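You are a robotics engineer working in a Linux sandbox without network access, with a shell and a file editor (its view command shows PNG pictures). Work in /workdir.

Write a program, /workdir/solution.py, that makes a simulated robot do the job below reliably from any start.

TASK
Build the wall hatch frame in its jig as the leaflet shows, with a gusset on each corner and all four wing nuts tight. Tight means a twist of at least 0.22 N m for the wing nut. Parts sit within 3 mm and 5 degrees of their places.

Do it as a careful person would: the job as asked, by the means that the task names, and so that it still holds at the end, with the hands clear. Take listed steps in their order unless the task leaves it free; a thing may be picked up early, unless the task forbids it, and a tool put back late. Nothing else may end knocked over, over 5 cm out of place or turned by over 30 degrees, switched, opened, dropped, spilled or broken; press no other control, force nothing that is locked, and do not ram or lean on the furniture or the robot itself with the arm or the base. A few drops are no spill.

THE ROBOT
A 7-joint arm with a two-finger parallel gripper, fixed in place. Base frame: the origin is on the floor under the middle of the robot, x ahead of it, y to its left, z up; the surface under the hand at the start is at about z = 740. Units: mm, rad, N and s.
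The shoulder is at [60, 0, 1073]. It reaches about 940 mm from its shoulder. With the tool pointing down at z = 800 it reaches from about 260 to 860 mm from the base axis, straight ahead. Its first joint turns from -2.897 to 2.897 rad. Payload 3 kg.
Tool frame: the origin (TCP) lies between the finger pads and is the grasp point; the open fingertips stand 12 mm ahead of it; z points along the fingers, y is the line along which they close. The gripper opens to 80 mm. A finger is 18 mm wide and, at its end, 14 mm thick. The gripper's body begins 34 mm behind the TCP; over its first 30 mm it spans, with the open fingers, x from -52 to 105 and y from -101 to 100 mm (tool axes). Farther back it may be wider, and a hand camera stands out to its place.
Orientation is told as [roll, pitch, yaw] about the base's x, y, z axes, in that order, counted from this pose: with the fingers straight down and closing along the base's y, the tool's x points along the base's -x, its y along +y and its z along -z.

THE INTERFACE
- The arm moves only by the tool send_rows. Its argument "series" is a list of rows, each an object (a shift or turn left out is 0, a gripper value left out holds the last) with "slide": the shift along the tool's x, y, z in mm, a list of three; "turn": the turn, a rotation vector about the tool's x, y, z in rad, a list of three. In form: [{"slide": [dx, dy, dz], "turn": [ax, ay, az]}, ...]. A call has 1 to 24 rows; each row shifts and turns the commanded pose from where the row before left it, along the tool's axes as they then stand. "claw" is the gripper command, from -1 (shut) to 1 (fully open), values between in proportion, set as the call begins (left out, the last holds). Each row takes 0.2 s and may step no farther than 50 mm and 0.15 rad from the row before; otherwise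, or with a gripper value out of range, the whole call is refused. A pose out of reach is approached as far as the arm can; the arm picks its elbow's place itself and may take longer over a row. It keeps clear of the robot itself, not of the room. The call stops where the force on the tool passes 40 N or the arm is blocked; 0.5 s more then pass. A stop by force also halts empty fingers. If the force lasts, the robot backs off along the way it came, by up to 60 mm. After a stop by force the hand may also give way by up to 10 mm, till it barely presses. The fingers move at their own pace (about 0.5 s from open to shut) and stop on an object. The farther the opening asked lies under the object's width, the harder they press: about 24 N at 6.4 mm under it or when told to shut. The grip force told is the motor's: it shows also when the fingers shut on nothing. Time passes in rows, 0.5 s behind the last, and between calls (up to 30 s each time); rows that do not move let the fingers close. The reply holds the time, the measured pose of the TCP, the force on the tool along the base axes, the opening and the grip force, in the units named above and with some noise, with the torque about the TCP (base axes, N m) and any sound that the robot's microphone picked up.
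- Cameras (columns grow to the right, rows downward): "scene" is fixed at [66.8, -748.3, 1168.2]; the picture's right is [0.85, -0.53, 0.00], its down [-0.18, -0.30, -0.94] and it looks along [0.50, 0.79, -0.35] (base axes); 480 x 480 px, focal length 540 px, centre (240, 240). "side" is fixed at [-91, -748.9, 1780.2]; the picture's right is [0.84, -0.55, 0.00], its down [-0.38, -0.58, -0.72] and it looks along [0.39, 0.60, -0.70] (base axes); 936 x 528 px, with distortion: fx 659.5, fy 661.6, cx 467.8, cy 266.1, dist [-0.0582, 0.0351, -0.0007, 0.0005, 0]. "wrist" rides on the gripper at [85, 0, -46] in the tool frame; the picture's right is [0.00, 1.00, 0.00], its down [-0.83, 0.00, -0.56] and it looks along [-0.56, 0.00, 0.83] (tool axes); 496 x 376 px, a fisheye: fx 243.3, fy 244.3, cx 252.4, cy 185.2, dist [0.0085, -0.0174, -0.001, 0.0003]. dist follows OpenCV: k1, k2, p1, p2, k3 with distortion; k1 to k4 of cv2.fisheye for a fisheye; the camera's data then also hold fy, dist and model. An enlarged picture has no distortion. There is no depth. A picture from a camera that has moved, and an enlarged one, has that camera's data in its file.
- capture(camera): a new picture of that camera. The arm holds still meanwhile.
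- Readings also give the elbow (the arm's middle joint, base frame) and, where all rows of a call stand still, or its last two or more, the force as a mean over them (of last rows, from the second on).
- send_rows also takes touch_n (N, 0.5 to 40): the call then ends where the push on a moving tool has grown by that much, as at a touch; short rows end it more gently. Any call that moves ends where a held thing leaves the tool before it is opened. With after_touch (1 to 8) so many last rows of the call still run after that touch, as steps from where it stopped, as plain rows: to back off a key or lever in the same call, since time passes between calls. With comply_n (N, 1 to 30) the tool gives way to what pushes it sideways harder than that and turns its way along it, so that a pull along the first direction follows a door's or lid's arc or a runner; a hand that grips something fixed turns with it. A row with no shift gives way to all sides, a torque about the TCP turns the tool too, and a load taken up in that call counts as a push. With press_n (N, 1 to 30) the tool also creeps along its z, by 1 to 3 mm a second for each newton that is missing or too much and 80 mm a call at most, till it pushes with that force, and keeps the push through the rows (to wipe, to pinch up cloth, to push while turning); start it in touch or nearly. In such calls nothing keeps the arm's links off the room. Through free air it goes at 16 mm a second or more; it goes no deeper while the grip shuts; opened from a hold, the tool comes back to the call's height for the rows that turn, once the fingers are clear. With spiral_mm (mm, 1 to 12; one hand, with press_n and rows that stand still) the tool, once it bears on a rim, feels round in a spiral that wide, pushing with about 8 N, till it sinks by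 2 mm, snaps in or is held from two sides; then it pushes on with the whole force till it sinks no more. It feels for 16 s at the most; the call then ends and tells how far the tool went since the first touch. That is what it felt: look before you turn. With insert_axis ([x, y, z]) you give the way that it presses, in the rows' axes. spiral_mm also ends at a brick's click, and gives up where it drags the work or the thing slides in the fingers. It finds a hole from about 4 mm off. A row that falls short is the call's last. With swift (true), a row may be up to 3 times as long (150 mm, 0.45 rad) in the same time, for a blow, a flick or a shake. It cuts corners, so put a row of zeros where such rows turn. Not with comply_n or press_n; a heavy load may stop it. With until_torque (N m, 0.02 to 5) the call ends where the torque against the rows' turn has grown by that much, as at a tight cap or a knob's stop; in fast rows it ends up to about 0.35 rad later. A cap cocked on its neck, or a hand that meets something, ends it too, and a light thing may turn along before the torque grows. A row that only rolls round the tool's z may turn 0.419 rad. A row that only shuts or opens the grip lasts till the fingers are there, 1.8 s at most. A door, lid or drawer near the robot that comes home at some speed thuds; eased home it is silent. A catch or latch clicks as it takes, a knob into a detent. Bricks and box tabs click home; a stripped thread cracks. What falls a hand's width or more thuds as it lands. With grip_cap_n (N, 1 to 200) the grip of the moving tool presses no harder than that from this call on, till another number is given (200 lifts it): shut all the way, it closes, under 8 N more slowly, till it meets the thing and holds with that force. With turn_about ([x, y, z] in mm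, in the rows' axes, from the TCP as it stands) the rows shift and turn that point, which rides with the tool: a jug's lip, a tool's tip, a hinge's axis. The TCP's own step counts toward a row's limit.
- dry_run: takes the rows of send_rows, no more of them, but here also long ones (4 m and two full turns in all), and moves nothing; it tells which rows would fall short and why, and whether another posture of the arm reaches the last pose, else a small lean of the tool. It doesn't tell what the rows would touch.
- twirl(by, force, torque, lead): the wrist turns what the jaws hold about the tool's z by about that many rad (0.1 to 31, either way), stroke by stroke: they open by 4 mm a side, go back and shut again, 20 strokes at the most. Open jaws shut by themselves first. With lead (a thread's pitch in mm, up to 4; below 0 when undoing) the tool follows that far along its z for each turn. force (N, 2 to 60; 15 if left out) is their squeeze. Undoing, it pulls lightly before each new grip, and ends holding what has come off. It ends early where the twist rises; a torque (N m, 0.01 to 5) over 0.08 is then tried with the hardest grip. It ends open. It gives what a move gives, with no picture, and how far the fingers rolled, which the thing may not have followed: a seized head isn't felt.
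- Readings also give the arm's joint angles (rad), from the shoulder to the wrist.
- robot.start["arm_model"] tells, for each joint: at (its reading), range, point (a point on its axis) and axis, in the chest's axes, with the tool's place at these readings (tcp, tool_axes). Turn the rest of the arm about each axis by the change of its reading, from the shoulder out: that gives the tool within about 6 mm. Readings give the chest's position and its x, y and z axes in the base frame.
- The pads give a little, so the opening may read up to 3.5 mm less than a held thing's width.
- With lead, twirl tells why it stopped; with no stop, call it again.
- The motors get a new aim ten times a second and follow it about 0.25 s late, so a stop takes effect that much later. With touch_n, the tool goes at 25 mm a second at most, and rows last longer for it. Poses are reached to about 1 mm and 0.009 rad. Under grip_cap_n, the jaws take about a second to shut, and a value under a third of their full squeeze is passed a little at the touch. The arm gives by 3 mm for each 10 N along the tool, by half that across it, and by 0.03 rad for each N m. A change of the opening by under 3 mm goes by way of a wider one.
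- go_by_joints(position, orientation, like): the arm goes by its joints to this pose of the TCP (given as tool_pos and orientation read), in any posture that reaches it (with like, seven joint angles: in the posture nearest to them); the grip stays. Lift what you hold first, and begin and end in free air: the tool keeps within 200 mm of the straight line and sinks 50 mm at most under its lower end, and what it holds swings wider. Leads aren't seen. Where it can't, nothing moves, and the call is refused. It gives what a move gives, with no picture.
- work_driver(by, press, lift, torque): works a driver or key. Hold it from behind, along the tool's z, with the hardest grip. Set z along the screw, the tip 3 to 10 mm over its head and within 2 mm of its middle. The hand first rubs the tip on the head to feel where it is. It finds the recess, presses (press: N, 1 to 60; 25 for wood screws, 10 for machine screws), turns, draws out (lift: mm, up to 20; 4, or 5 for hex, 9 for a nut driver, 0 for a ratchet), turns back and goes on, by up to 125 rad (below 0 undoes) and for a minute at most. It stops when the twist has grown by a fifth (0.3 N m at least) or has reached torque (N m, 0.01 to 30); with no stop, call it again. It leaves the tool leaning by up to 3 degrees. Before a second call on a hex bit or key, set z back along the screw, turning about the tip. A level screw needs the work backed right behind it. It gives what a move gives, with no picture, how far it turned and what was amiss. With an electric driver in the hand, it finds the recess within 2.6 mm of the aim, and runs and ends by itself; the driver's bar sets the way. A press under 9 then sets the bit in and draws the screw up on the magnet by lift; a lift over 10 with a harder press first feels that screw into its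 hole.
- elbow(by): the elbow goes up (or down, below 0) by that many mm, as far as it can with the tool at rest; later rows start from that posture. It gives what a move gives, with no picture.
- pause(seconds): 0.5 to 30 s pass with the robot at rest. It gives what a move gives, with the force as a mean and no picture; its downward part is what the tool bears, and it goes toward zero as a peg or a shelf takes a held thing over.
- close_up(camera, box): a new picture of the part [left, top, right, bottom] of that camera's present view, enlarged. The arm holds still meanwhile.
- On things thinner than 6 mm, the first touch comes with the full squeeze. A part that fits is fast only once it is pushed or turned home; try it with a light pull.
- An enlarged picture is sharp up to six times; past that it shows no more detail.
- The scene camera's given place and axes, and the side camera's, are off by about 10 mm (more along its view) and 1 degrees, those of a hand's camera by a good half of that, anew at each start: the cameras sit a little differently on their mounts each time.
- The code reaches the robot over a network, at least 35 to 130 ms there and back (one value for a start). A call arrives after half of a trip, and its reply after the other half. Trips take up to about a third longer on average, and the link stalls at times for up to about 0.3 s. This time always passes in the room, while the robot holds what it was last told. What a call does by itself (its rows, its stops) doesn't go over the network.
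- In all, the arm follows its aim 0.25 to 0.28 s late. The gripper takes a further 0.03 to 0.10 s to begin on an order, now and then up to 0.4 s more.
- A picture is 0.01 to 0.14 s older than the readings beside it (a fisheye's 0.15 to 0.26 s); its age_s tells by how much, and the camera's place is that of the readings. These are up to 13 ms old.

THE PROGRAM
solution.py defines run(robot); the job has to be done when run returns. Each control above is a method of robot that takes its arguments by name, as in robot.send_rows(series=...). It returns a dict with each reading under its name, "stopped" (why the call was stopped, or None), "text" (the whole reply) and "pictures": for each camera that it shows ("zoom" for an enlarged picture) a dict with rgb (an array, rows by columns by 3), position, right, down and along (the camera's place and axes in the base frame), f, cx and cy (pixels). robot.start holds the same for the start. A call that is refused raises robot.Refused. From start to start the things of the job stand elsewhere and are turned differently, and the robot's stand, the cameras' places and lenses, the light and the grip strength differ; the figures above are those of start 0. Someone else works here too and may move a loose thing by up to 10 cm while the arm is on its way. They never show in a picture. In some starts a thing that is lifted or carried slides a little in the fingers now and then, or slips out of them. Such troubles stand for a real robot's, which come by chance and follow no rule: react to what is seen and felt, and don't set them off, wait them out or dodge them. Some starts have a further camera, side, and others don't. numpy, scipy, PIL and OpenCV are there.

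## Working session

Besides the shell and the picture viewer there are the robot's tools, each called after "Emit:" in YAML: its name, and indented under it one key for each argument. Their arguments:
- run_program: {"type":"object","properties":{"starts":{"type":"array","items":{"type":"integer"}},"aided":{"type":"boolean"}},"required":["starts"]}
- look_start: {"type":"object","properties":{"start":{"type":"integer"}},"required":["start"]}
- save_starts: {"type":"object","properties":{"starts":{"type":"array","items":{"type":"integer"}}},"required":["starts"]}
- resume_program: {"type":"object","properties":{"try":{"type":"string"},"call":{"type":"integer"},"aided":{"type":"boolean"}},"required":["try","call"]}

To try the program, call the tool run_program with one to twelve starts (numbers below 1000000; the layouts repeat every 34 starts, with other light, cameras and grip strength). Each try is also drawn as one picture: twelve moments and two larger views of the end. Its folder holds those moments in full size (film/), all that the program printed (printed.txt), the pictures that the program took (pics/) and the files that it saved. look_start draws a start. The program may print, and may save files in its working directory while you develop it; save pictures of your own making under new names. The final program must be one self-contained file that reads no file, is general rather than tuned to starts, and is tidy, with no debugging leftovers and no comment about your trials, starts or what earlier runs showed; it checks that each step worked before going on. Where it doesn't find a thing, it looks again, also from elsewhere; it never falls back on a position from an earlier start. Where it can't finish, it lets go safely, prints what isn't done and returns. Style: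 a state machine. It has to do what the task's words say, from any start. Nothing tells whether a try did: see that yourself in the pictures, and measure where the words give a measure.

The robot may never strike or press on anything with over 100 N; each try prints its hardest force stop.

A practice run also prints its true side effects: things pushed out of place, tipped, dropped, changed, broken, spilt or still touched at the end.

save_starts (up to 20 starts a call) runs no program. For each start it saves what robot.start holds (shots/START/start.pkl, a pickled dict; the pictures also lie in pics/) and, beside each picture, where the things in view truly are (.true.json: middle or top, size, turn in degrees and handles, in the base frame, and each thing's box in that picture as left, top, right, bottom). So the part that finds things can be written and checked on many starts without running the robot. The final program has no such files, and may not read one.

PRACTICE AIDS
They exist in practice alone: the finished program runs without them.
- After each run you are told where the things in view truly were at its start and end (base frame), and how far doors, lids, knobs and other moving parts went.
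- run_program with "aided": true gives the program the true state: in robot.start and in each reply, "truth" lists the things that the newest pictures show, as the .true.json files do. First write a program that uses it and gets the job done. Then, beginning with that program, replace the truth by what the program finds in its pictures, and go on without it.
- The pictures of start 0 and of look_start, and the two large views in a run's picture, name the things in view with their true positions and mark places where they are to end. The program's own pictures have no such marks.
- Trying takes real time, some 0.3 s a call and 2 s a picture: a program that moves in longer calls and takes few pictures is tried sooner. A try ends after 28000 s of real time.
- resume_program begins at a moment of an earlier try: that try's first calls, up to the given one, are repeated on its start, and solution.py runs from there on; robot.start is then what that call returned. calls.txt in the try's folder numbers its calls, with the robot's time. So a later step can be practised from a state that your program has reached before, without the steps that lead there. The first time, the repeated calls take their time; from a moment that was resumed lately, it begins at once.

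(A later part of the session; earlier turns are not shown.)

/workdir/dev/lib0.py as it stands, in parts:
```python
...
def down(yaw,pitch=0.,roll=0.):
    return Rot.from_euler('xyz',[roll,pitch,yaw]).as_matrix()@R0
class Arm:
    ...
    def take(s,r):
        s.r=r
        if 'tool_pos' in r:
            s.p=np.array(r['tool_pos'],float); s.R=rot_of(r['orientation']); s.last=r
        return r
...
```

Emit:
run_program:
  starts: [0]
  aided: true

```text
start 0: the program ran to its end; ended at 76 s after 58 calls; force stops 0; side effects: none; picture: runs/006_start0/film.png
truly, at the start (base frame, mm): notched rail middle [544.0, 304.0, 768.0], turned -4.0 degrees; drilled end stud middle [595.0, 405.0, 759.0], turned 0.0 degrees; grooved inner stud middle [584.0, -96.0, 759.0], turned 168.0 degrees; notched rail middle [608.0, 358.0, 768.0], turned 179.0 degrees; drilled end stud middle [681.0, 512.0, 759.0], turned 48.0 degrees; grooved inner stud middle [597.0, -167.0, 759.0], turned -3.0 degrees; short blocking piece middle [428.0, -152.0, 753.0], turned -35.0 degrees; short blocking piece middle [554.0, -302.0, 753.0], turned 1.0 degrees; short blocking piece middle [725.0, -229.0, 753.0], turned 90.0 degrees; short blocking piece middle [512.0, -234.0, 753.0], turned 55.0 degrees; short blocking piece middle [652.0, -224.0, 753.0], turned -11.0 degrees; corner gusset middle [431.0, 239.0, 746.0], turned 83.0 degrees; corner gusset middle [375.0, 424.0, 746.0], turned -21.0 degrees; corner gusset middle [419.0, 90.0, 746.0], turned -98.0 degrees; corner gusset middle [384.0, -7.0, 746.0], turned -92.0 degrees; wing nut middle [513.0, 500.0, 749.0], turned 22.0 degrees
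truly, at the end (base frame, mm): notched rail middle [544.0, 304.0, 768.0], turned -4.0 degrees; drilled end stud middle [595.0, 405.0, 759.0], turned 0.0 degrees; grooved inner stud middle [584.0, -96.0, 759.0], turned 168.0 degrees; notched rail middle [608.0, 358.0, 768.0], turned 179.0 degrees; drilled end stud middle [681.0, 512.0, 759.0], turned 48.0 degrees; grooved inner stud middle [597.0, -167.0, 759.0], turned -3.0 degrees; short blocking piece middle [428.0, -152.0, 753.0], turned -35.0 degrees; short blocking piece middle [554.0, -302.0, 753.0], turned 1.0 degrees; short blocking piece middle [725.0, -229.0, 753.0], turned 90.0 degrees; short blocking piece middle [512.0, -234.0, 753.0], turned 55.0 degrees; short blocking piece middle [652.0, -224.0, 753.0], turned -11.0 degrees; corner gusset middle [431.0, 239.0, 746.0], turned 83.0 degrees; corner gusset middle [375.0, 424.0, 746.0], turned -21.0 degrees; corner gusset middle [419.0, 90.0, 746.0], turned -98.0 degrees; corner gusset middle [384.0, -7.0, 746.0], turned -92.0 degrees; wing nut middle [513.0, 500.0, 749.0], turned 22.0 degrees
41.6
 cmd [0. 0. 0.] [ 0.  0. -2.] did [0. 0. 0.] [0. 0. 0.] err [ 0.4  0.4 -0.1] [-3. -1.  3.] 42.8
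 cmd [0. 0. 0.] [ 0.  0. -2.] did [0. 0. 0.] [0. 0. 0.] err [ 0.4  0.4 -0.1] [-3. -1.  5.] 43.9
 cmd [0. 0. 0.] [ 0.  0. -2.] did [0.  0.1 1.2] [-0. -0. -9.] err [0.4 0.5 1.1] [-3. -1. -2.] 45.1
 cmd [0. 0. 0.] [ 0.  0. -2.] did [ 0.   0.  -0.1] [0. 0. 0.] err [0.4 0.5 1. ] [-3. -1.  0.] 46.3
 cmd [ 0.  0. -5.] [0. 0. 0.] did [ 0.8 -0.4 -5.5] [0. 0. 0.] err [1.2 0.1 0.5] [-3. -1.  0.] 47.5
 cmd [ 0.  0. -5.] [0. 0. 0.] did [ 0.3  0.8 -5.5] [0. 0. 0.] err [1.5 0.9 0. ] [-3. -1.  0.] 48.7
 cmd [ 0.  0. -5.] [0. 0. 0.] did [-1.4 -0.4 -3.9] [0. 0. 0.] err [0.1 0.5 1.1] [-3. -1.  0.] 49.8
 cmd [0. 0. 5.] [0. 0. 0.] did [0.3 0.1 4. ] [0. 0. 0.] err [0.4 0.6 0.1] [-3. -1.  0.] 51.0
 cmd [0. 0. 5.] [0. 0. 0.] did [1.4 0.2 5.1] [0. 0. 0.] err [1.8 0.8 0.2] [-3. -1.  0.] 52.2
 cmd [ 0.  0. -2.] [0. 0. 0.] did [-0.6 -0.2 -1.9] [0. 0. 0.] err [1.2 0.6 0.3] [-3. -1.  0.] 53.4
 cmd [ 0.  0. -2.] [0. 0. 0.] did [ 0.   0.  -0.9] [0. 0. 0.] err [1.2 0.6 1.4] [-3. -1.  0.] 54.6
 cmd [ 0.  0. -2.] [0. 0. 0.] did [ 0.3  0.1 -1.8] [0. 0. 0.] err [1.5 0.7 1.6] [-3. -1.  0.] 55.8
touch cmd [ 0.  0. -2.] [0. 0. 0.] did [-1.   0.3 -2.1] [0. 0. 0.] err [0.5 1.  1.5] [-3. -1.  0.] 56.9
touch cmd [ 0.  0. -2.] [0. 0. 0.] did [-0.7 -1.1 -2.2] [0. 0. 0.] err [-0.2 -0.1  1.3] [-3. -1.  0.] 58.1
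touch cmd [ 0.  0. -2.] [0. 0. 0.] did [ 0.   0.4 -1.5] [0. 0. 0.] err [-0.2  0.3  1.8] [-3. -1.  0.] 59.3
touch cmd [ 0.  0. -2.] [0. 0. 0.] did [ 0.  -0.3 -2.2] [0. 0. 0.] err [-0.2  0.   1.6] [-3. -1.  0.] 60.5
 cmd [100.   0.   0.] [0. 0. 0.] did [100.8   0.8  -0.5] [-1.  2. -0.] err [0.6 0.8 1.1] [-3.  1.  0.] 62.1
 cmd [-100.    0.    0.] [0. 0. 0.] did [-104.    -3.2    0.3] [ 1. -2.  0.] err [-3.4 -2.4  1.4] [-3. -1.  0.] 63.6
 cmd [  0. 100.   0.] [0. 0. 0.] did [  2.5 101.5   1.8] [0. 0. 0.] err [-0.9 -0.9  3.2] [-3. -1.  0.] 65.2
 cmd [   0. -100.    0.] [0. 0. 0.] did [  0.  -98.8  -0.8] [0. 0. 0.] err [-0.9  0.3  2.4] [-3. -1.  0.] 66.8
 cmd [  0.   0. 100.] [0. 0. 0.] did [ 1.4  1.8 98.6] [0. 0. 0.] err [0.5 2.1 1. ] [-3. -1.  0.] 68.4
 cmd [   0.    0. -100.] [0. 0. 0.] did [  0.5  -1.6 -99.9] [0. 0. 0.] err [1.  0.5 1.1] [-3. -1.  0.] 70.0
 cmd [0. 0. 0.] [   0.    0. 1000.] did [-0.9 -0.4 -1.2] [   2.    5. 1004.] err [ 0.1  0.1 -0.1] [-1.  2.  4.] 72.8
 cmd [0. 0. 0.] [    0.     0. -1000.] did [0.2 0.3 0.7] [ 4.000e+00 -1.000e+00 -1.004e+03] err [0.3 0.4 0.6] [ 4. -1.  0.] 75.5
```

```bash
cd /workdir; cat $(ls -d runs/* | tail -1)/printed.txt | tr -s ' '
```

```text
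 cmd [ 113.4 76.9 -225.1] [ 0. 0. 300.] did [ 112.5 77. -225.2] [ -4. 1. 300.] err [-0.9 0.1 -0.1] [-4. 1. 0.] 2.6
 cmd [0. 0. 0.] [0. 0. 0.] did [ 0.1 -0.1 0.2] [ 1. -2. 0.] err [-0.8 0. 0.1] [-4. -1. 0.] 3.8
 cmd [0.3 0. 0. ] [0. 0. 0.] did [ 0.9 -0.4 0.8] [0. 0. 0.] err [-0.2 -0.4 0.9] [-4. -1. 0.] 4.9
 cmd [0.3 0. 0. ] [0. 0. 0.] did [ 0. 0. -0.9] [0. 0. 0.] err [-0.5 -0.4 0. ] [-4. -1. 0.] 6.1
 cmd [0.3 0. 0. ] [0. 0. 0.] did [1.3 0. 0. ] [0. 0. 0.] err [ 0.5 -0.4 0. ] [-4. -1. 0.] 7.3
 cmd [0.3 0. 0. ] [0. 0. 0.] did [0. 0. 0.] [0. 0. 0.] err [ 0.2 -0.4 0. ] [-4. -1. 0.] 8.5
 cmd [0.3 0. 0. ] [0. 0. 0.] did [ 0.4 -1.3 0. ] [0. 0. 0.] err [ 0.3 -1.7 0. ] [-4. -1. 0.] 9.7
 cmd [0.3 0. 0. ] [0. 0. 0.] did [1.4 0.5 0. ] [0. 0. 0.] err [ 1.4 -1.2 0. ] [-4. -1. 0.] 10.8
 cmd [0.3 0. 0. ] [0. 0. 0.] did [ 0. -0.1 1.1] [0. 0. 0.] err [ 1.1 -1.3 1.1] [-4. -1. 0.] 12.0
 cmd [0.3 0. 0. ] [0. 0. 0.] did [-0.4 1.6 -1. ] [0. 0. 0.] err [0.4 0.3 0.1] [-4. -1. 0.] 13.2
 cmd [-0.3 0. 0. ] [0. 0. 0.] did [0. 0. 0.1] [0. 0. 0.] err [0.7 0.3 0.2] [-4. -1. 0.] 14.4
 cmd [-0.3 0. 0. ] [0. 0. 0.] did [0. 0. 0.] [0. 0. 0.] err [1. 0.3 0.2] [-4. -1. 0.] 15.6
 cmd [-0.3 0. 0. ] [0. 0. 0.] did [-0.9 0.6 0. ] [0. 0. 0.] err [0.4 0.9 0.2] [-4. -1. 0.] 16.8
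 cmd [-0.3 0. 0. ] [0. 0. 0.] did [ 0. -0.1 0. ] [0. 0. 0.] err [0.7 0.8 0.2] [-4. -1. 0.] 18.0
 cmd [-0.3 0. 0. ] [0. 0. 0.] did [-0.8 0.1 0.7] [0. 0. 0.] err [0.2 0.9 0.9] [-4. -1. 0.] 19.1
 cmd [-0.3 0. 0. ] [0. 0. 0.] did [ 0. 0. -0.1] [0. 0. 0.] err [0.5 0.9 0.8] [-4. -1. 0.] 20.3
 cmd [-0.3 0. 0. ] [0. 0. 0.] did [-0.7 -1. -0.9] [0. 0. 0.] err [ 0.1 -0.1 -0.1] [-4. -1. 0.] 21.5
 cmd [-0.3 0. 0. ] [0. 0. 0.] did [0.1 0. 0. ] [0. 0. 0.] err [ 0.5 -0.1 -0.1] [-4. -1. 0.] 22.7
 cmd [0. 0.6 0. ] [0. 0. 0.] did [ 0.7 0.6 -0.1] [0. 0. 0.] err [ 1.2 -0.1 -0.2] [-4. -1. 0.] 23.9
 cmd [0. 0.6 0. ] [0. 0. 0.] did [-0.9 0.7 0.2] [0. 0. 0.] err [0.3 0. 0. ] [-4. -1. 0.] 25.1
 cmd [0. 0.6 0. ] [0. 0. 0.] did [ 0.5 1. -0.1] [0. 0. 0.] err [ 0.8 0.4 -0.1] [-4. -1. 0.] 26.2
 cmd [0. 0.6 0. ] [0. 0. 0.] did [-0.9 0.3 0.1] [0. 0. 0.] err [-0.1 0.1 0. ] [-4. -1. 0.] 27.4
 cmd [ 0. -0.6 0. ] [0. 0. 0.] did [0. 0. 0.] [0. 0. 0.] err [-0.1 0.7 0. ] [-4. -1. 0.] 28.6
 cmd [ 0. -0.6 0. ] [0. 0. 0.] did [ 0.5 -1.2 -0.1] [0. 0. 0.] err [ 0.4 0.1 -0.1] [-4. -1. 0.] 29.8
 cmd [ 0. -0.6 0. ] [0. 0. 0.] did [-0.5 -0.8 -0.1] [0. 0. 0.] err [-0.1 -0.1 -0.2] [-4. -1. 0.] 31.0
 cmd [ 0. -0.6 0. ] [0. 0. 0.] did [-0.2 -1.1 0.2] [0. 0. 0.] err [-0.3 -0.6 0. ] [-4. -1. 0.] 32.1
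 cmd [0. 0. 0.] [0. 0. 2.] did [0.1 0.1 0. ] [0. 0. 0.] err [-0.2 -0.5 0. ] [-4. -1. -2.] 33.3
 cmd [0. 0. 0.] [0. 0. 2.] did [-0.1 -0.1 1. ] [0. 0. 0.] err [-0.3 -0.6 1. ] [-4. -1. -4.] 34.5
 cmd [0. 0. 0.] [0. 0. 2.] did [-0.1 0. -0.1] [1. 0. 9.] err [-0.4 -0.6 0.9] [-3. -1. 3.] 35.7
 cmd [0. 0. 0.] [0. 0. 2.] did [0.1 0. 0. ] [0. 0. 0.] err [-0.3 -0.6 0.9] [-3. -1. 1.] 36.9
 cmd [0. 0. 0.] [0. 0. 2.] did [ 1.3 0.3 -0.7] [0. 0. 0.] err [ 1. -0.3 0.2] [-3. -1. -1.] 38.0
 cmd [0. 0. 0.] [0. 0. 2.] did [0.1 0.1 0.8] [0. 0. 0.] err [ 1.1 -0.2 1. ] [-3. -1. -3.] 39.2
 cmd [0. 0. 0.] [ 0. 0. -2.] did [ 0. 0. -0.1] [0. 0. 0.] err [ 1.1 -0.2 0.9] [-3. -1. -1.] 40.4
 cmd [0. 0. 0.] [ 0. 0. -2.] did [-0.7 0.6 -1. ] [0. 0. 0.] err [ 0.4 0.4 -0.1] [-3. -1. 1.] 41.6
 cmd [0. 0. 0.] [ 0. 0. -2.] did [0. 0. 0.] [0. 0. 0.] err [ 0.4 0.4 -0.1] [-3. -1. 3.] 42.8
 cmd [0. 0. 0.] [ 0. 0. -2.] did [0. 0. 0.] [0. 0. 0.] err [ 0.4 0.4 -0.1] [-3. -1. 5.] 43.9
 cmd [0. 0. 0.] [ 0. 0. -2.] did [0. 0.1 1.2] [-0. -0. -9.] err [0.4 0.5 1.1] [-3. -1. -2.] 45.1
 cmd [0. 0. 0.] [ 0. 0. -2.] did [ 0. 0. -0.1] [0. 0. 0.] err [0.4 0.5 1. ] [-3. -1. 0.] 46.3
 cmd [ 0. 0. -5.] [0. 0. 0.] did [ 0.8 -0.4 -5.5] [0. 0. 0.] err [1.2 0.1 0.5] [-3. -1. 0.] 47.5
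 cmd [ 0. 0. -5.] [0. 0. 0.] did [ 0.3 0.8 -5.5] [0. 0. 0.] err [1.5 0.9 0. ] [-3. -1. 0.] 48.7
 cmd [ 0. 0. -5.] [0. 0. 0.] did [-1.4 -0.4 -3.9] [0. 0. 0.] err [0.1 0.5 1.1] [-3. -1. 0.] 49.8
 cmd [0. 0. 5.] [0. 0. 0.] did [0.3 0.1 4. ] [0. 0. 0.] err [0.4 0.6 0.1] [-3. -1. 0.] 51.0
 cmd [0. 0. 5.] [0. 0. 0.] did [1.4 0.2 5.1] [0. 0. 0.] err [1.8 0.8 0.2] [-3. -1. 0.] 52.2
 cmd [ 0. 0. -2.] [0. 0. 0.] did [-0.6 -0.2 -1.9] [0. 0. 0.] err [1.2 0.6 0.3] [-3. -1. 0.] 53.4
 cmd [ 0. 0. -2.] [0. 0. 0.] did [ 0. 0. -0.9] [0. 0. 0.] err [1.2 0.6 1.4] [-3. -1. 0.] 54.6
 cmd [ 0. 0. -2.] [0. 0. 0.] did [ 0.3 0.1 -1.8] [0. 0. 0.] err [1.5 0.7 1.6] [-3. -1. 0.] 55.8
touch cmd [ 0. 0. -2.] [0. 0. 0.] did [-1. 0.3 -2.1] [0. 0. 0.] err [0.5 1. 1.5] [-3. -1. 0.] 56.9
touch cmd [ 0. 0. -2.] [0. 0. 0.] did [-0.7 -1.1 -2.2] [0. 0. 0.] err [-0.2 -0.1 1.3] [-3. -1. 0.] 58.1
touch cmd [ 0. 0. -2.] [0. 0. 0.] did [ 0. 0.4 -1.5] [0. 0. 0.] err [-0.2 0.3 1.8] [-3. -1. 0.] 59.3
touch cmd [ 0. 0. -2.] [0. 0. 0.] did [ 0. -0.3 -2.2] [0. 0. 0.] err [-0.2 0. 1.6] [-3. -1. 0.] 60.5
 cmd [100. 0. 0.] [0. 0. 0.] did [100.8 0.8 -0.5] [-1. 2. -0.] err [0.6 0.8 1.1] [-3. 1. 0.] 62.1
 cmd [-100. 0. 0.] [0. 0. 0.] did [-104. -3.2 0.3] [ 1. -2. 0.] err [-3.4 -2.4 1.4] [-3. -1. 0.] 63.6
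 cmd [ 0. 100. 0.] [0. 0. 0.] did [ 2.5 101.5 1.8] [0. 0. 0.] err [-0.9 -0.9 3.2] [-3. -1. 0.] 65.2
 cmd [ 0. -100. 0.] [0. 0. 0.] did [ 0. -98.8 -0.8] [0. 0. 0.] err [-0.9 0.3 2.4] [-3. -1. 0.] 66.8
 cmd [ 0. 0. 100.] [0. 0. 0.] did [ 1.4 1.8 98.6] [0. 0. 0.] err [0.5 2.1 1. ] [-3. -1. 0.] 68.4
 cmd [ 0. 0. -100.] [0. 0. 0.] did [ 0.5 -1.6 -99.9] [0. 0. 0.] err [1. 0.5 1.1] [-3. -1. 0.] 70.0
 cmd [0. 0. 0.] [ 0. 0. 1000.] did [-0.9 -0.4 -1.2] [ 2. 5. 1004.] err [ 0.1 0.1 -0.1] [-1. 2. 4.] 72.8
 cmd [0. 0. 0.] [ 0. 0. -1000.] did [0.2 0.3 0.7] [ 4.000e+00 -1.000e+00 -1.004e+03] err [0.3 0.4 0.6] [ 4. -1. 0.] 75.5
```

```bash
cd /workdir; cat > dev/t3.py <<'E'
def run(robot):
    a=Arm(robot)
    Z={'slide':[0,0,0]}
    cp,cR=a.p.copy(),a.R.copy()
    log=[]
    def go(p,R,tag='',tail=2,step=35,**kw):
        nonlocal cp,cR
        p=np.array(p,float)
        rows=a.rows(cp,cR,p,R,step,0.12)+[Z]*tail
        a.take(robot.send_rows(series=rows,**kw))
        log.append((tag,p,R,a.p.copy(),a.R.copy(),a.last))
        cp,cR=p,R
    go([560,100,860],down(0.))
    for i in range(8): go(cp,cR,'zero')
    for i in range(16): go(cp+[0.01,0,0],cR,'tiny')
    for i in range(16): go(cp+[0.25,0,0],cR,'x')
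    for i in range(8): go(cp+[0,0,10*(-1)**i],cR,'z1')
    for i in range(8): go(cp+[0,0,10*(-1)**i],cR,'z10',step=1)
    for i in range(8): go(cp+[0,0,10*(-1)**i],cR,'ztail',tail=10)
    for i in range(8): go(cp+[0,0,10*(-1)**i],cR,'ztouch',touch_n=10)
    for i in range(8): go(cp+[0,0,10*(-1)**i],cR,'zcomply',comply_n=5)
    for i in range(6): go(cp+[100*(-1)**i,0,0],cR,'X')
    for i in range(6): go(cp+[100*(-1)**i,0,0],cR,'Xslow',step=8)
    for i in range(12): go(cp,down(0.4*(i+1)/3),'yaw')
    pickle.dump(log,open('log.pkl','wb'))
E
cat dev/lib0.py dev/t3.py > solution.py
```

```text
(no output)
```

Emit:
run_program:
  starts: [1]
  aided: true

```text
start 1: the program ran to its end; ended at 182 s after 105 calls; force stops 0; side effects: none; picture: runs/007_start1/film.png
truly, at the start (base frame, mm): notched rail middle [230.0, 570.0, 768.0], turned 42.0 degrees; drilled end stud middle [182.0, 683.0, 759.0], turned 45.0 degrees; grooved inner stud middle [741.0, 434.0, 759.0], turned 53.0 degrees; notched rail middle [192.0, 604.0, 768.0], turned 49.0 degrees; drilled end stud middle [174.0, 760.0, 759.0], turned -142.0 degrees; grooved inner stud middle [554.0, 345.0, 759.0], turned 54.0 degrees; short blocking piece middle [500.0, 116.0, 753.0], turned -117.0 degrees; short blocking piece middle [335.0, 201.0, 753.0], turned 132.0 degrees; short blocking piece middle [614.0, 260.0, 753.0], turned -147.0 degrees; short blocking piece middle [445.0, 179.0, 753.0], turned -18.0 degrees; short blocking piece middle [682.0, 224.0, 753.0], turned -160.0 degrees; corner gusset middle [254.0, 357.0, 746.0], turned 33.0 degrees; corner gusset middle [69.0, 453.0, 746.0], turned -110.0 degrees; corner gusset middle [286.0, 280.0, 746.0], turned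 -41.0 degrees; corner gusset middle [158.0, 401.0, 746.0], turned 145.0 degrees; wing nut middle [16.0, 575.0, 749.0], turned 37.0 degrees
truly, at the end (base frame, mm): notched rail middle [230.0, 570.0, 768.0], turned 42.0 degrees; drilled end stud middle [182.0, 683.0, 759.0], turned 45.0 degrees; grooved inner stud middle [741.0, 434.0, 759.0], turned 53.0 degrees; notched rail middle [192.0, 604.0, 768.0], turned 49.0 degrees; drilled end stud middle [174.0, 760.0, 759.0], turned -142.0 degrees; grooved inner stud middle [554.0, 345.0, 759.0], turned 54.0 degrees; short blocking piece middle [500.0, 116.0, 753.0], turned -117.0 degrees; short blocking piece middle [335.0, 201.0, 753.0], turned 132.0 degrees; short blocking piece middle [614.0, 260.0, 753.0], turned -147.0 degrees; short blocking piece middle [445.0, 179.0, 753.0], turned -18.0 degrees; short blocking piece middle [682.0, 224.0, 753.0], turned -160.0 degrees; corner gusset middle [254.0, 357.0, 746.0], turned 33.0 degrees; corner gusset middle [69.0, 453.0, 746.0], turned -110.0 degrees; corner gusset middle [286.0, 280.0, 746.0], turned -41.0 degrees; corner gusset middle [158.0, 401.0, 746.0], turned 145.0 degrees; wing nut middle [16.0, 575.0, 749.0], turned 37.0 degrees
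```

```bash
cd /workdir; python3 - <<'E'
import pickle,glob,numpy as np,itertools
from scipy.spatial.transform import Rotation as Rot
L=pickle.load(open(sorted(glob.glob('runs/*/log.pkl'))[-1],'rb'))
for k,g in itertools.groupby(L,lambda l:l[0]):
    g=list(g); print(k)
    E=np.array([l[3]-l[1] for l in g])
    for i in range(3): print('   ',' '.join('%4.1f'%v for v in E[:,i]))
    if k in('yaw',''): print([l[5]['orientation'] for l in g])
E
```

```text
    -0.5
    -0.9
     0.0
[[0.002, 0.0, 0.0]]
zero
    -0.6 -0.7 -0.6 -0.6 -0.7 -0.7 -0.7 -0.7
    -0.7 -0.7 -0.8 -0.7 -0.7 -0.7 -0.7 -0.7
     0.1  0.0  0.0  0.0  0.0  0.0  0.0  0.0
tiny
    -0.6 -0.6 -0.7 -0.7 -0.6 -0.7 -0.7 -0.8 -0.8 -0.8 -0.8 -0.8 -0.8 -0.7 -0.8 -0.9
    -0.7 -0.7 -0.7 -0.7 -0.7 -0.7 -0.7 -0.7 -0.7 -0.7 -0.7 -0.8 -0.7 -0.7 -0.7 -0.7
     0.0  0.0  0.0  0.0  0.0  0.0  0.0  0.0  0.0  0.0  0.0  0.0  0.0  0.0  0.0  0.0
x
    -1.0 -0.5 -0.7 -1.0 -1.2 -0.4 -0.6 -0.9 -1.1 -0.4 -0.6 -0.9 -1.1 -1.4 -0.6 -0.9
    -0.8 -0.8 -0.8 -0.8 -0.8 -0.6 -0.6 -0.6 -0.6 -0.4 -0.4 -0.4 -0.4 -0.4 -0.4 -0.4
     0.0 -0.1 -0.1  0.0 -0.1 -0.1 -0.1  0.0  0.0  0.1  0.2  0.2  0.2  0.2  0.0  0.1
z1
    -0.9 -1.0 -0.8 -0.9 -0.8 -1.0 -0.8 -1.1
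    -0.6 -0.4 -0.7 -0.5 -0.8 -0.6 -1.0 -0.8
    -0.5  0.1 -0.8  0.0  0.0 -0.8 -0.3  0.2
z10
    -0.5 -0.8 -0.8 -1.1 -1.0 -0.9 -0.5 -0.6
    -0.8 -0.5 -1.2 -1.1  0.0 -0.7 -0.4 -1.1
     0.0 -0.2 -0.1  0.5  0.6  0.1  0.2  0.1
ztail
    -0.6 -0.8 -0.6 -1.4 -1.4 -1.2 -1.6 -1.3
    -0.6 -0.7 -0.7 -0.6 -0.5 -0.5 -0.5 -1.7
    -0.3  0.0 -0.3  0.1 -0.5 -0.4  0.0  0.4
ztouch
    -1.4 -0.6 -0.3 -1.1 -1.1 -0.9 -1.0 -1.0
    -0.6 -0.8 -0.8 -1.0 -0.4 -1.2 -1.5 -0.9
    -0.3  0.2 -0.3 -0.3 -0.6 -0.3  0.0  0.1
zcomply
    -1.6 -1.2 -1.3 -1.1 -1.1 -1.4 -1.2 -1.4
    -1.2 -1.2 -1.1 -0.9 -1.1 -0.8 -0.6 -1.0
    -0.2  0.3  0.0  0.1  0.1  0.3  0.3 -0.2
X
    -1.4 -0.9 -1.6 -1.1 -1.5 -1.2
    -0.9 -0.8 -0.3 -0.6 -1.2 -0.6
     0.6  1.0  0.5 -1.2  0.1 -0.2
Xslow
    -1.4 -1.2 -1.5 -1.3 -0.6 -1.1
    -0.6 -0.7 -1.0 -1.8 -1.7 -1.0
     0.1  0.0  0.1 -0.4  0.2  0.6
yaw
    -1.1 -1.1 -1.2 -1.2 -1.2 -1.1 -1.1 -1.2 -1.1 -1.1 -1.1 -1.0
    -1.1 -0.5 -0.5 -1.0 -0.8 -0.9 -1.0 -0.7 -0.7 -0.8 -0.8 -1.1
     0.5  0.5  0.4  0.3  0.3  0.3  0.3  0.3  0.3  0.3  0.2  0.2
[[0.0, 0.0, 0.132], [0.0, 0.0, 0.263], [0.0, 0.002, 0.396], [0.0, 0.002, 0.531], [0.0, 0.002, 0.665], [0.001, 0.002, 0.799], [0.0, 0.002, 0.93], [0.0, 0.004, 1.063], [0.0, 0.004, 1.201], [0.0, 0.003, 1.332], [0.0, 0.004, 1.468], [0.0, 0.004, 1.6]]
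```

```bash
cd /workdir; python3 - <<'E'
import pickle,numpy as np,cv2
ims=[]
for s in range(16):
    d=pickle.load(open(f'shots/{s}/start.pkl','rb'))
    c=d['pictures']['scene']; print(s,c['position'],c['along'],c['f'],d['pictures']['side']['position'] if 'side' in d['pictures'] else None, d['arm_model']['range'][6],d['chest position'])
    ims.append(cv2.resize(c['rgb'],(400,400),interpolation=cv2.INTER_AREA))
m=np.vstack([np.hstack(ims[i*4:i*4+4]) for i in range(4)])
cv2.imwrite('dev/m.png',m[...,::-1])
E
```

```text
0 [  66.8 -748.3 1168.2] [ 0.497   0.7949 -0.3481] 540.0 [ -91.  -748.9 1780.2] [-3.64774, 2.07694] [-0.0, 0.1, 1073.0]
1 [ 568.8 -838.9 1112.9] [-0.1172  0.9734 -0.197 ] 659.4 [ 405.5 -323.8 1495.9] [-3.64774, 2.07694] [0.0, 0.1, 1073.1]
2 [ 611.  -420.  1260.4] [-0.187   0.8661 -0.4636] 429.2 [-292.8  482.7 1525.8] [-3.64774, 2.07694] [-0.0, -0.0, 1072.9]
3 [ 664.6 -828.3 1371.3] [-0.211   0.8945 -0.3941] 659.4 [ 483.8 -432.2 1950.4] [-3.64774, 2.07694] [-0.0, -0.1, 1072.9]
4 [ 563.6 -500.9 1279. ] [-0.0835  0.8741 -0.4785] 400.9 [  388.7 -1078.3  1793.7] [-3.64774, 2.07694] [-0.1, -0.0, 1073.0]
5 [-961.6  454.6 1392.2] [ 0.9235  0.067  -0.3778] 648.6 [-363.9  421.1 1676.1] [-3.64774, 2.07694] [-0.1, -0.1, 1072.9]
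6 [ -76.3 -754.4 1106.7] [ 0.6442  0.7213 -0.2545] 446.1 [ -251.9 -1276.   1781.3] [-3.64774, 2.07694] [0.0, -0.1, 1073.0]
7 [ 403.1 -564.7 1166.6] [ 0.0261  0.9322 -0.3609] 423.0 [-368.9  449.  1414.8] [-3.64774, 2.07694] [0.0, 0.0, 1073.1]
8 [ 335.  -473.3 1144.7] [ 0.1157  0.9445 -0.3075] 495.2 [ 379.5 -566.7 1738.2] [-3.64774, 2.07694] [0.0, -0.0, 1073.0]
9 [ 796.  -442.3 1313.9] [-0.3214  0.8117 -0.4877] 459.5 [-483.9  327.  1487.3] [-3.64774, 2.07694] [-0.2, -0.0, 1072.9]
10 [ 176.9 -765.7 1277.3] [ 0.38    0.7645 -0.5207] 411.2 [-208.  -920.3 2091.7] [-3.64774, 2.07694] [-0.1, -0.0, 1073.1]
11 [-350.1 -796.3 1170.8] [ 0.7928  0.4701 -0.388 ] 468.6 [-492.  -391.9 1846.8] [-3.64774, 2.07694] [-0.1, 0.0, 1073.0]
12 [ 571.4 -512.6 1170.6] [-0.2335  0.9031 -0.3605] 502.9 [-229.3  445.7 1688. ] [-3.64774, 2.07694] [0.0, 0.1, 1073.2]
13 [-568.   285.9 1111.9] [ 0.9487  0.1616 -0.2719] 533.1 [-265.2  469.3 1607.1] [-3.64774, 2.07694] [0.1, 0.0, 1073.1]
14 [-126.7 -498.7 1052.9] [ 0.7701  0.6066 -0.1974] 464.5 [ 297.6  619.3 1637.8] [-3.64774, 2.07694] [-0.0, -0.1, 1073.0]
15 [ 382.7 -598.7 1182.9] [ 0.1247  0.9375 -0.3249] 487.4 [  259.4 -1105.2  1844.3] [-3.64774, 2.07694] [-0.1, 0.0, 1073.0]
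```

View /workdir/dev/m.png

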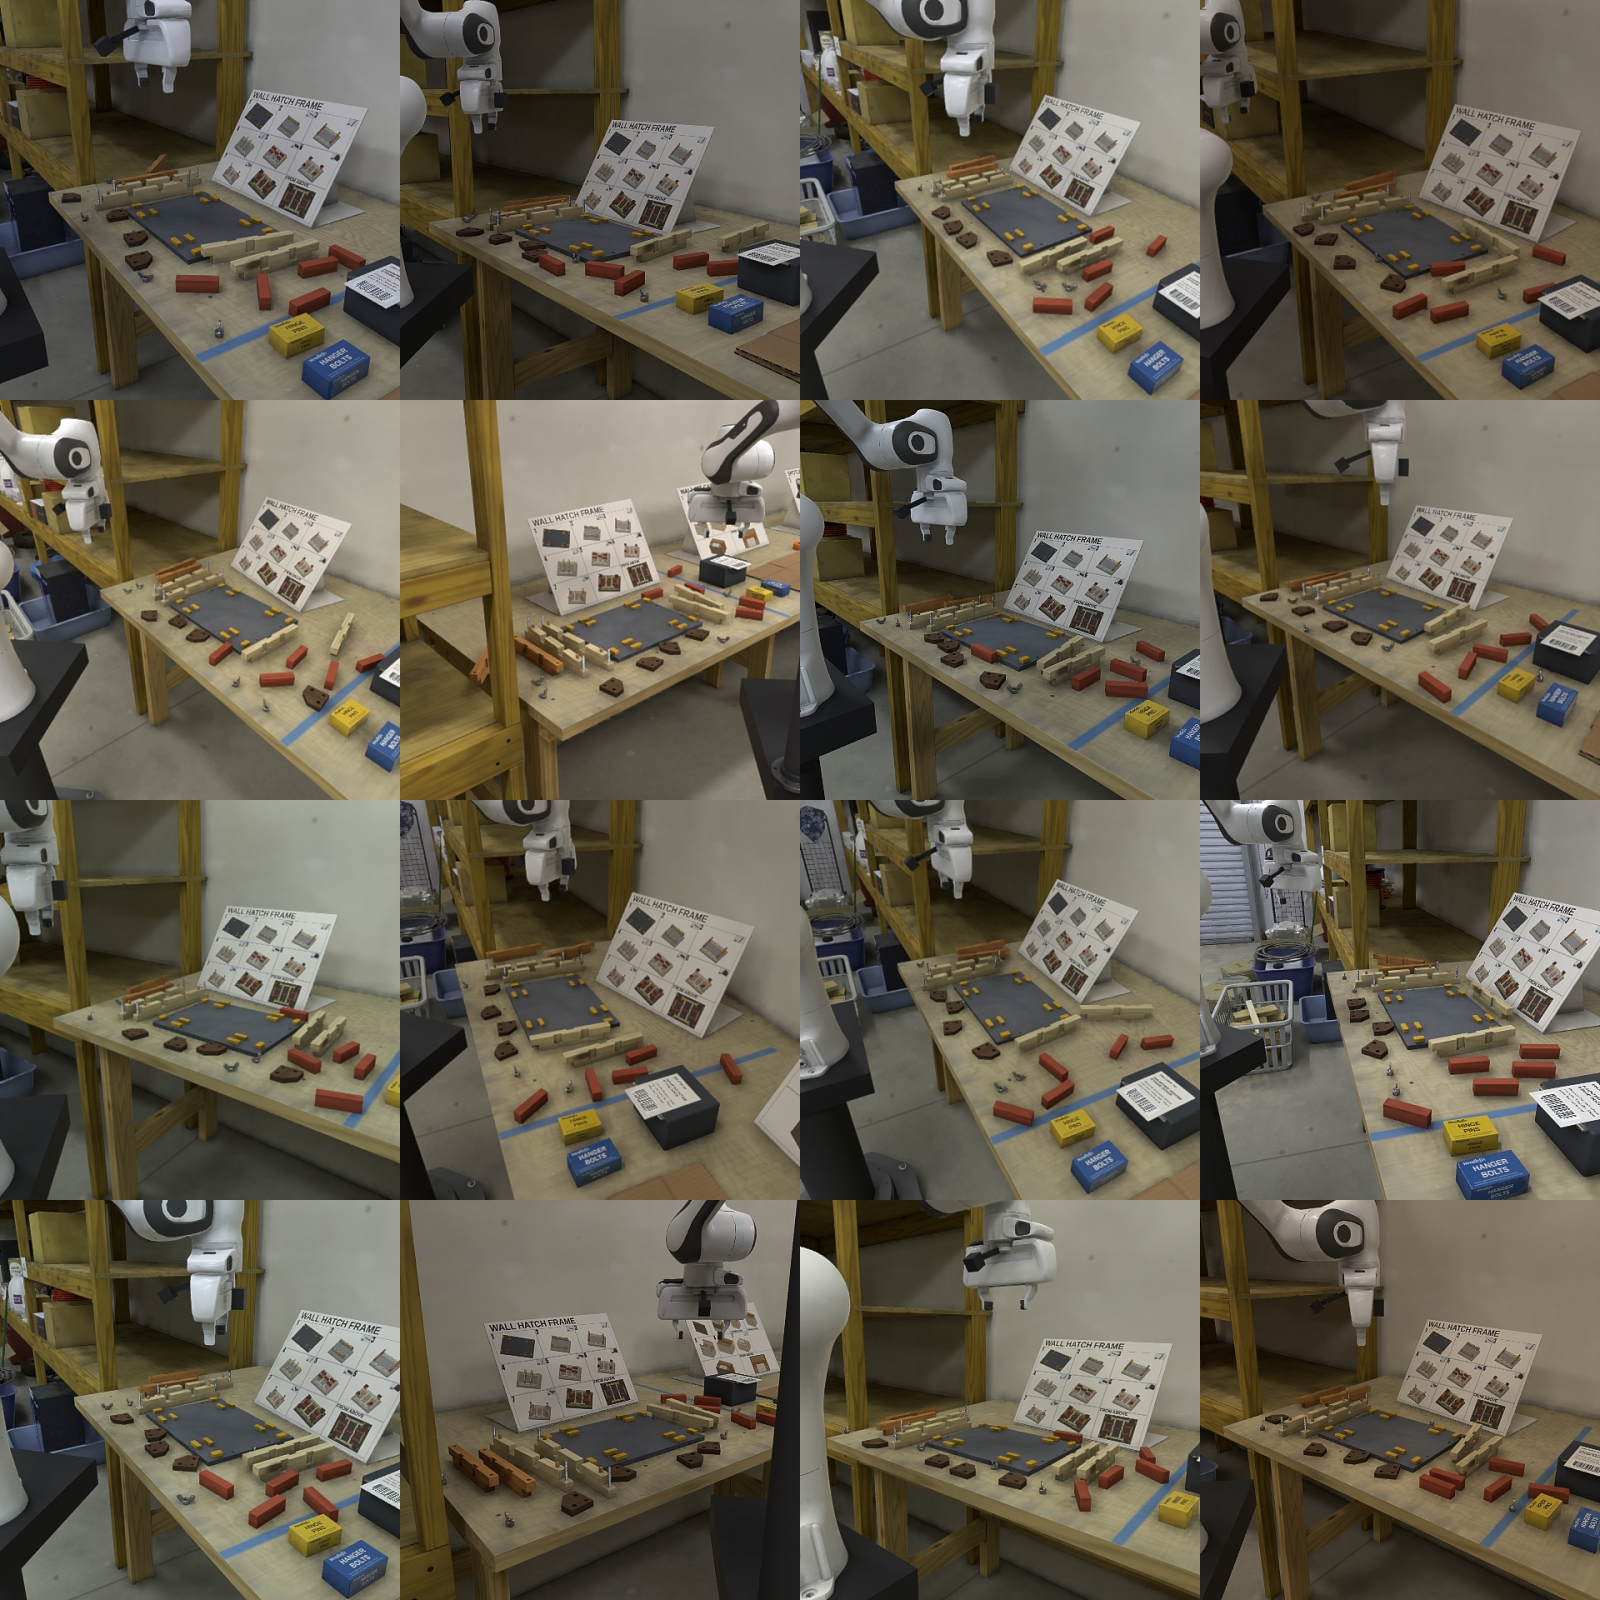

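```bash
cd /workdir; cat > dev/j1.py <<'E'
import pickle,json,numpy as np,cv2,sys,time
def proj(c,P):
    P=P-c['position']; x,y,z=P@c['right'],P@c['down'],P@c['along']
    if c.get('model')=='fisheye':
        r=np.hypot(x,y)+1e-9; th=np.arctan2(r,z); k=c['dist']; t2=th*th
        d=th*(1+t2*(k[0]+t2*(k[1]+t2*(k[2]+t2*k[3]))))/r; x,y=x*d,y*d; ok=th<1.05
    else:
        ok=z>10; z=np.maximum(z,10); x,y=x/z,y/z
        if 'dist' in c:
            k=c['dist']; r2=x*x+y*y; ok&=r2<1.2; d=1+k[0]*r2+k[1]*r2*r2; x,y=x*d,y*d
    u,v=c['cx']-.5+c['f']*x,c['cy']-.5+c.get('fy',c['f'])*y
    h,w=c['rgb'].shape[:2]
    return u.astype(np.float32),v.astype(np.float32),ok&(u>0)&(v>0)&(u<w-1)&(v<h-1)
CLEATS=[(a*x,b*y,l,w) for a in(-1,1) for b in(-1,1) for x,y,l,w in((87,74.5,16,6),(87,106.5,16,6),(147.5,90.5,7,12))]
def find(c,res=5.):
    xs=np.arange(-300,1000,res); ys=np.arange(-700,1000,res)
    X,Y=np.meshgrid(xs,ys); u,v,ok=proj(c,np.stack([X,Y,np.full_like(X,757)],-1))
    L=np.log(c['rgb'].astype(np.float32)+10); ye=(L[...,0]+L[...,1])/2-L[...,2]
    m=cv2.remap(ye,u,v,cv2.INTER_LINEAR); m[~ok]=np.median(m[ok])
    n=44; g=np.arange(-n,n+1)*res; gx,gy=np.meshgrid(g,g); best=(-1,)
    m+=np.random.default_rng(0).normal(0,.02,m.shape).astype(np.float32)
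    for yaw in np.radians(np.arange(0,180,3)):
        x=gx*np.cos(yaw)+gy*np.sin(yaw); y=-gx*np.sin(yaw)+gy*np.cos(yaw)
        t=np.where((abs(x)<160)&(abs(y)<120),-0.45,0.)
        for cx,cy,l,w in CLEATS: t[(abs(x-cx)<l+1)&(abs(y-cy)<w+1)]=0.6
        t=cv2.GaussianBlur(t.astype(np.float32),(0,0),1)
        r=cv2.matchTemplate(m,t,cv2.TM_CCOEFF_NORMED); _,s,_,p=cv2.minMaxLoc(r)
        if s>best[0]: best=(s,xs[p[0]+n],ys[p[1]+n],yaw)
    return best
if __name__=='__main__':
  out={}
  for s in range(17):
    d=pickle.load(open(f'shots/{s}/start.pkl','rb')); t=time.time()
    R={k:find(c) for k,c in d['pictures'].items()}
    print(s,{k:(round(r[0],2),int(r[1]),int(r[2]),round(np.degrees(r[3]))) for k,r in R.items()},round(time.time()-t,1))
    out[s]=R
  pickle.dump(out,open('dev/jigs.pkl','wb'))
E
python3 dev/j1.py
```

```text
0 {'scene': (0.68, 585, 90, 90), 'wrist': (0.76, 580, 90, 90), 'side': (0.79, 580, 110, 90)} 0.3
1 {'scene': (0.53, 385, 495, 135), 'wrist': (0.73, 370, 445, 135), 'side': (0.74, 390, 435, 135)} 0.3
2 {'scene': (0.67, 490, 460, 132), 'wrist': (0.71, 480, 470, 135), 'side': (0.73, 465, 470, 135)} 0.3
3 {'scene': (0.63, 410, 365, 135), 'wrist': (0.64, 390, 410, 135), 'side': (0.82, 410, 410, 135)} 0.3
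4 {'scene': (0.76, 575, 390, 135), 'wrist': (0.71, 555, 405, 135), 'side': (0.77, 560, 400, 135)} 0.3
5 {'scene': (0.67, 420, 465, 135), 'wrist': (0.58, 415, 480, 135), 'side': (0.77, 400, 495, 135)} 0.3
6 {'scene': (0.6, 580, -55, 90), 'wrist': (0.76, 580, -55, 90), 'side': (0.76, 580, -55, 90)} 0.3
7 {'scene': (0.66, 395, 425, 135), 'wrist': (0.77, 410, 410, 135), 'side': (0.77, 425, 410, 135)} 0.3
8 {'scene': (0.65, 535, 535, 135), 'wrist': (0.64, 505, 510, 135), 'side': (0.79, 525, 515, 135)} 0.3
9 {'scene': (0.74, 315, 430, 135), 'wrist': (0.74, 345, 415, 135), 'side': (0.74, 335, 400, 135)} 0.3
10 {'scene': (0.79, 585, -10, 90), 'wrist': (0.84, 575, -5, 90), 'side': (0.83, 570, -15, 90)} 0.3
11 {'scene': (0.68, 490, -405, 45), 'wrist': (0.47, 480, -405, 45), 'side': (0.82, 485, -410, 45)} 0.3
12 {'scene': (0.5, 375, 390, 135), 'wrist': (0.65, 375, 445, 135), 'side': (0.79, 385, 450, 135)} 0.3
13 {'scene': (0.54, 390, 400, 138), 'wrist': (0.58, 410, 420, 135), 'side': (0.8, 410, 410, 135)} 0.3
14 {'scene': (0.55, 615, 75, 90), 'wrist': (0.82, 625, 95, 90), 'side': (0.83, 625, 95, 90)} 0.3
15 {'scene': (0.62, 490, 375, 135), 'wrist': (0.81, 490, 405, 135), 'side': (0.79, 475, 410, 135)} 0.3
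16 {'scene': (0.73, 585, 120, 90), 'wrist': (0.8, 590, 100, 90), 'side': (0.84, 580, 90, 90)} 0.3
```

```bash
cd /workdir; cat > dev/j2.py <<'E'
import sys; sys.path.insert(0,'dev')
from j1 import *
J=pickle.load(open('dev/jigs.pkl','rb'))
def frame(s):
    R=J[s]; x=np.mean([R[k][1] for k in('wrist','side')]); y=np.mean([R[k][2] for k in('wrist','side')]); yaw=R['side'][3]
    if -np.sin(yaw)*x+np.cos(yaw)*y<0: yaw-=np.pi
    return np.array([x,y]),yaw
def ortho(c,s,z,ext=(-700,700,-420,480),res=1.):
    o,yaw=frame(s); X,Y=np.meshgrid(np.arange(ext[0],ext[1],res),np.arange(ext[3],ext[2],-res))
    u,v,ok=proj(c,np.stack([o[0]+X*np.cos(yaw)-Y*np.sin(yaw),o[1]+X*np.sin(yaw)+Y*np.cos(yaw),np.full_like(X,z)],-1))
    im=cv2.remap(c['rgb'],u,v,cv2.INTER_LINEAR); im[~ok]=0; return im[...,::-1].copy()
if __name__=='__main__':
    acc=[]
    for s in range(17):
        d=pickle.load(open(f'shots/{s}/start.pkl','rb')); acc.append(ortho(d['pictures']['side'],s,740))
    im=np.median(acc,0).astype(np.uint8); im=np.clip(im*1.3,0,255).astype(np.uint8)
    col={'not':(0,0,0),'dri':(0,128,255),'gro':(0,160,0),'sho':(0,0,255),'cor':(128,0,128),'win':(255,255,0)}
    for s in range(17):
        o,yaw=frame(s); Rm=np.array([[np.cos(yaw),-np.sin(yaw)],[np.sin(yaw),np.cos(yaw)]])
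        d=pickle.load(open(f'shots/{s}/start.pkl','rb'))
        T={}
        for c in('scene','wrist','side'):
            for t in json.load(open(f'shots/{s}/pics/000_{c}.true.json'))['things']: T[tuple(t['centre'])]=t
        print(s,'robot',(-o@Rm).round(),'tcp',((np.array(d['tool_pos'][:2])-o)@Rm).round(),'far',round(max(np.hypot(t['centre'][0]-60,t['centre'][1]) for t in T.values())),'near',round(min(np.hypot(t['centre'][0]-60,t['centre'][1]) for t in T.values())))
        for t in T.values():
            p=(np.array(t['centre'][:2])-o)@Rm
            b=cv2.boxPoints(((p[0]+700,480-p[1]),tuple(t['size'][:2]),-(t['yaw']-np.degrees(yaw))))
            cv2.polylines(im,[b.astype(np.int32)],True,col[t['name'][:3]],1,cv2.LINE_AA)
    for x in range(-600,700,100): cv2.putText(im,str(x),(x+690,890),0,.5,(0,255,255)); cv2.line(im,(x+700,860),(x+700,875),(0,255,255))
    for y in range(-400,480,100): cv2.putText(im,str(y),(0,485-y),0,.5,(0,255,255)); cv2.line(im,(45,480-y),(60,480-y),(0,255,255))
    cv2.imwrite('dev/m.png',im)
E
python3 dev/j2.py
```

```text
0 robot [ 100. -580.] tcp [  77. -133.] far 805 near 324
1 robot [  42. -580.] tcp [-197. -171.] far 808 near 341
2 robot [  -2. -666.] tcp [  71. -187.] far 878 near 443
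3 robot [   7. -573.] tcp [-333. -306.] far 788 near 338
4 robot [-110. -679.] tcp [-283. -283.] far 861 near 441
5 robot [  57. -633.] tcp [ 253. -109.] far 872 near 437
6 robot [ -55. -580.] tcp [-108. -148.] far 793 near 334
7 robot [  -5. -585.] tcp [  88. -109.] far 819 near 318
8 robot [  -2. -727.] tcp [-171. -388.] far 881 near 514
9 robot [  48. -529.] tcp [-44.  24.] far 824 near 309
10 robot [ -10. -572.] tcp [ -99. -121.] far 828 near 329
11 robot [  53. -629.] tcp [-355. -327.] far 766 near 396
12 robot [  48. -585.] tcp [ 173. -117.] far 788 near 363
13 robot [   4. -583.] tcp [190. -74.] far 754 near 344
14 robot [  95. -625.] tcp [ 109. -132.] far 740 near 385
15 robot [ -53. -629.] tcp [   7. -117.] far 781 near 412
16 robot [  95. -585.] tcp [-235. -229.] far 792 near 351
```

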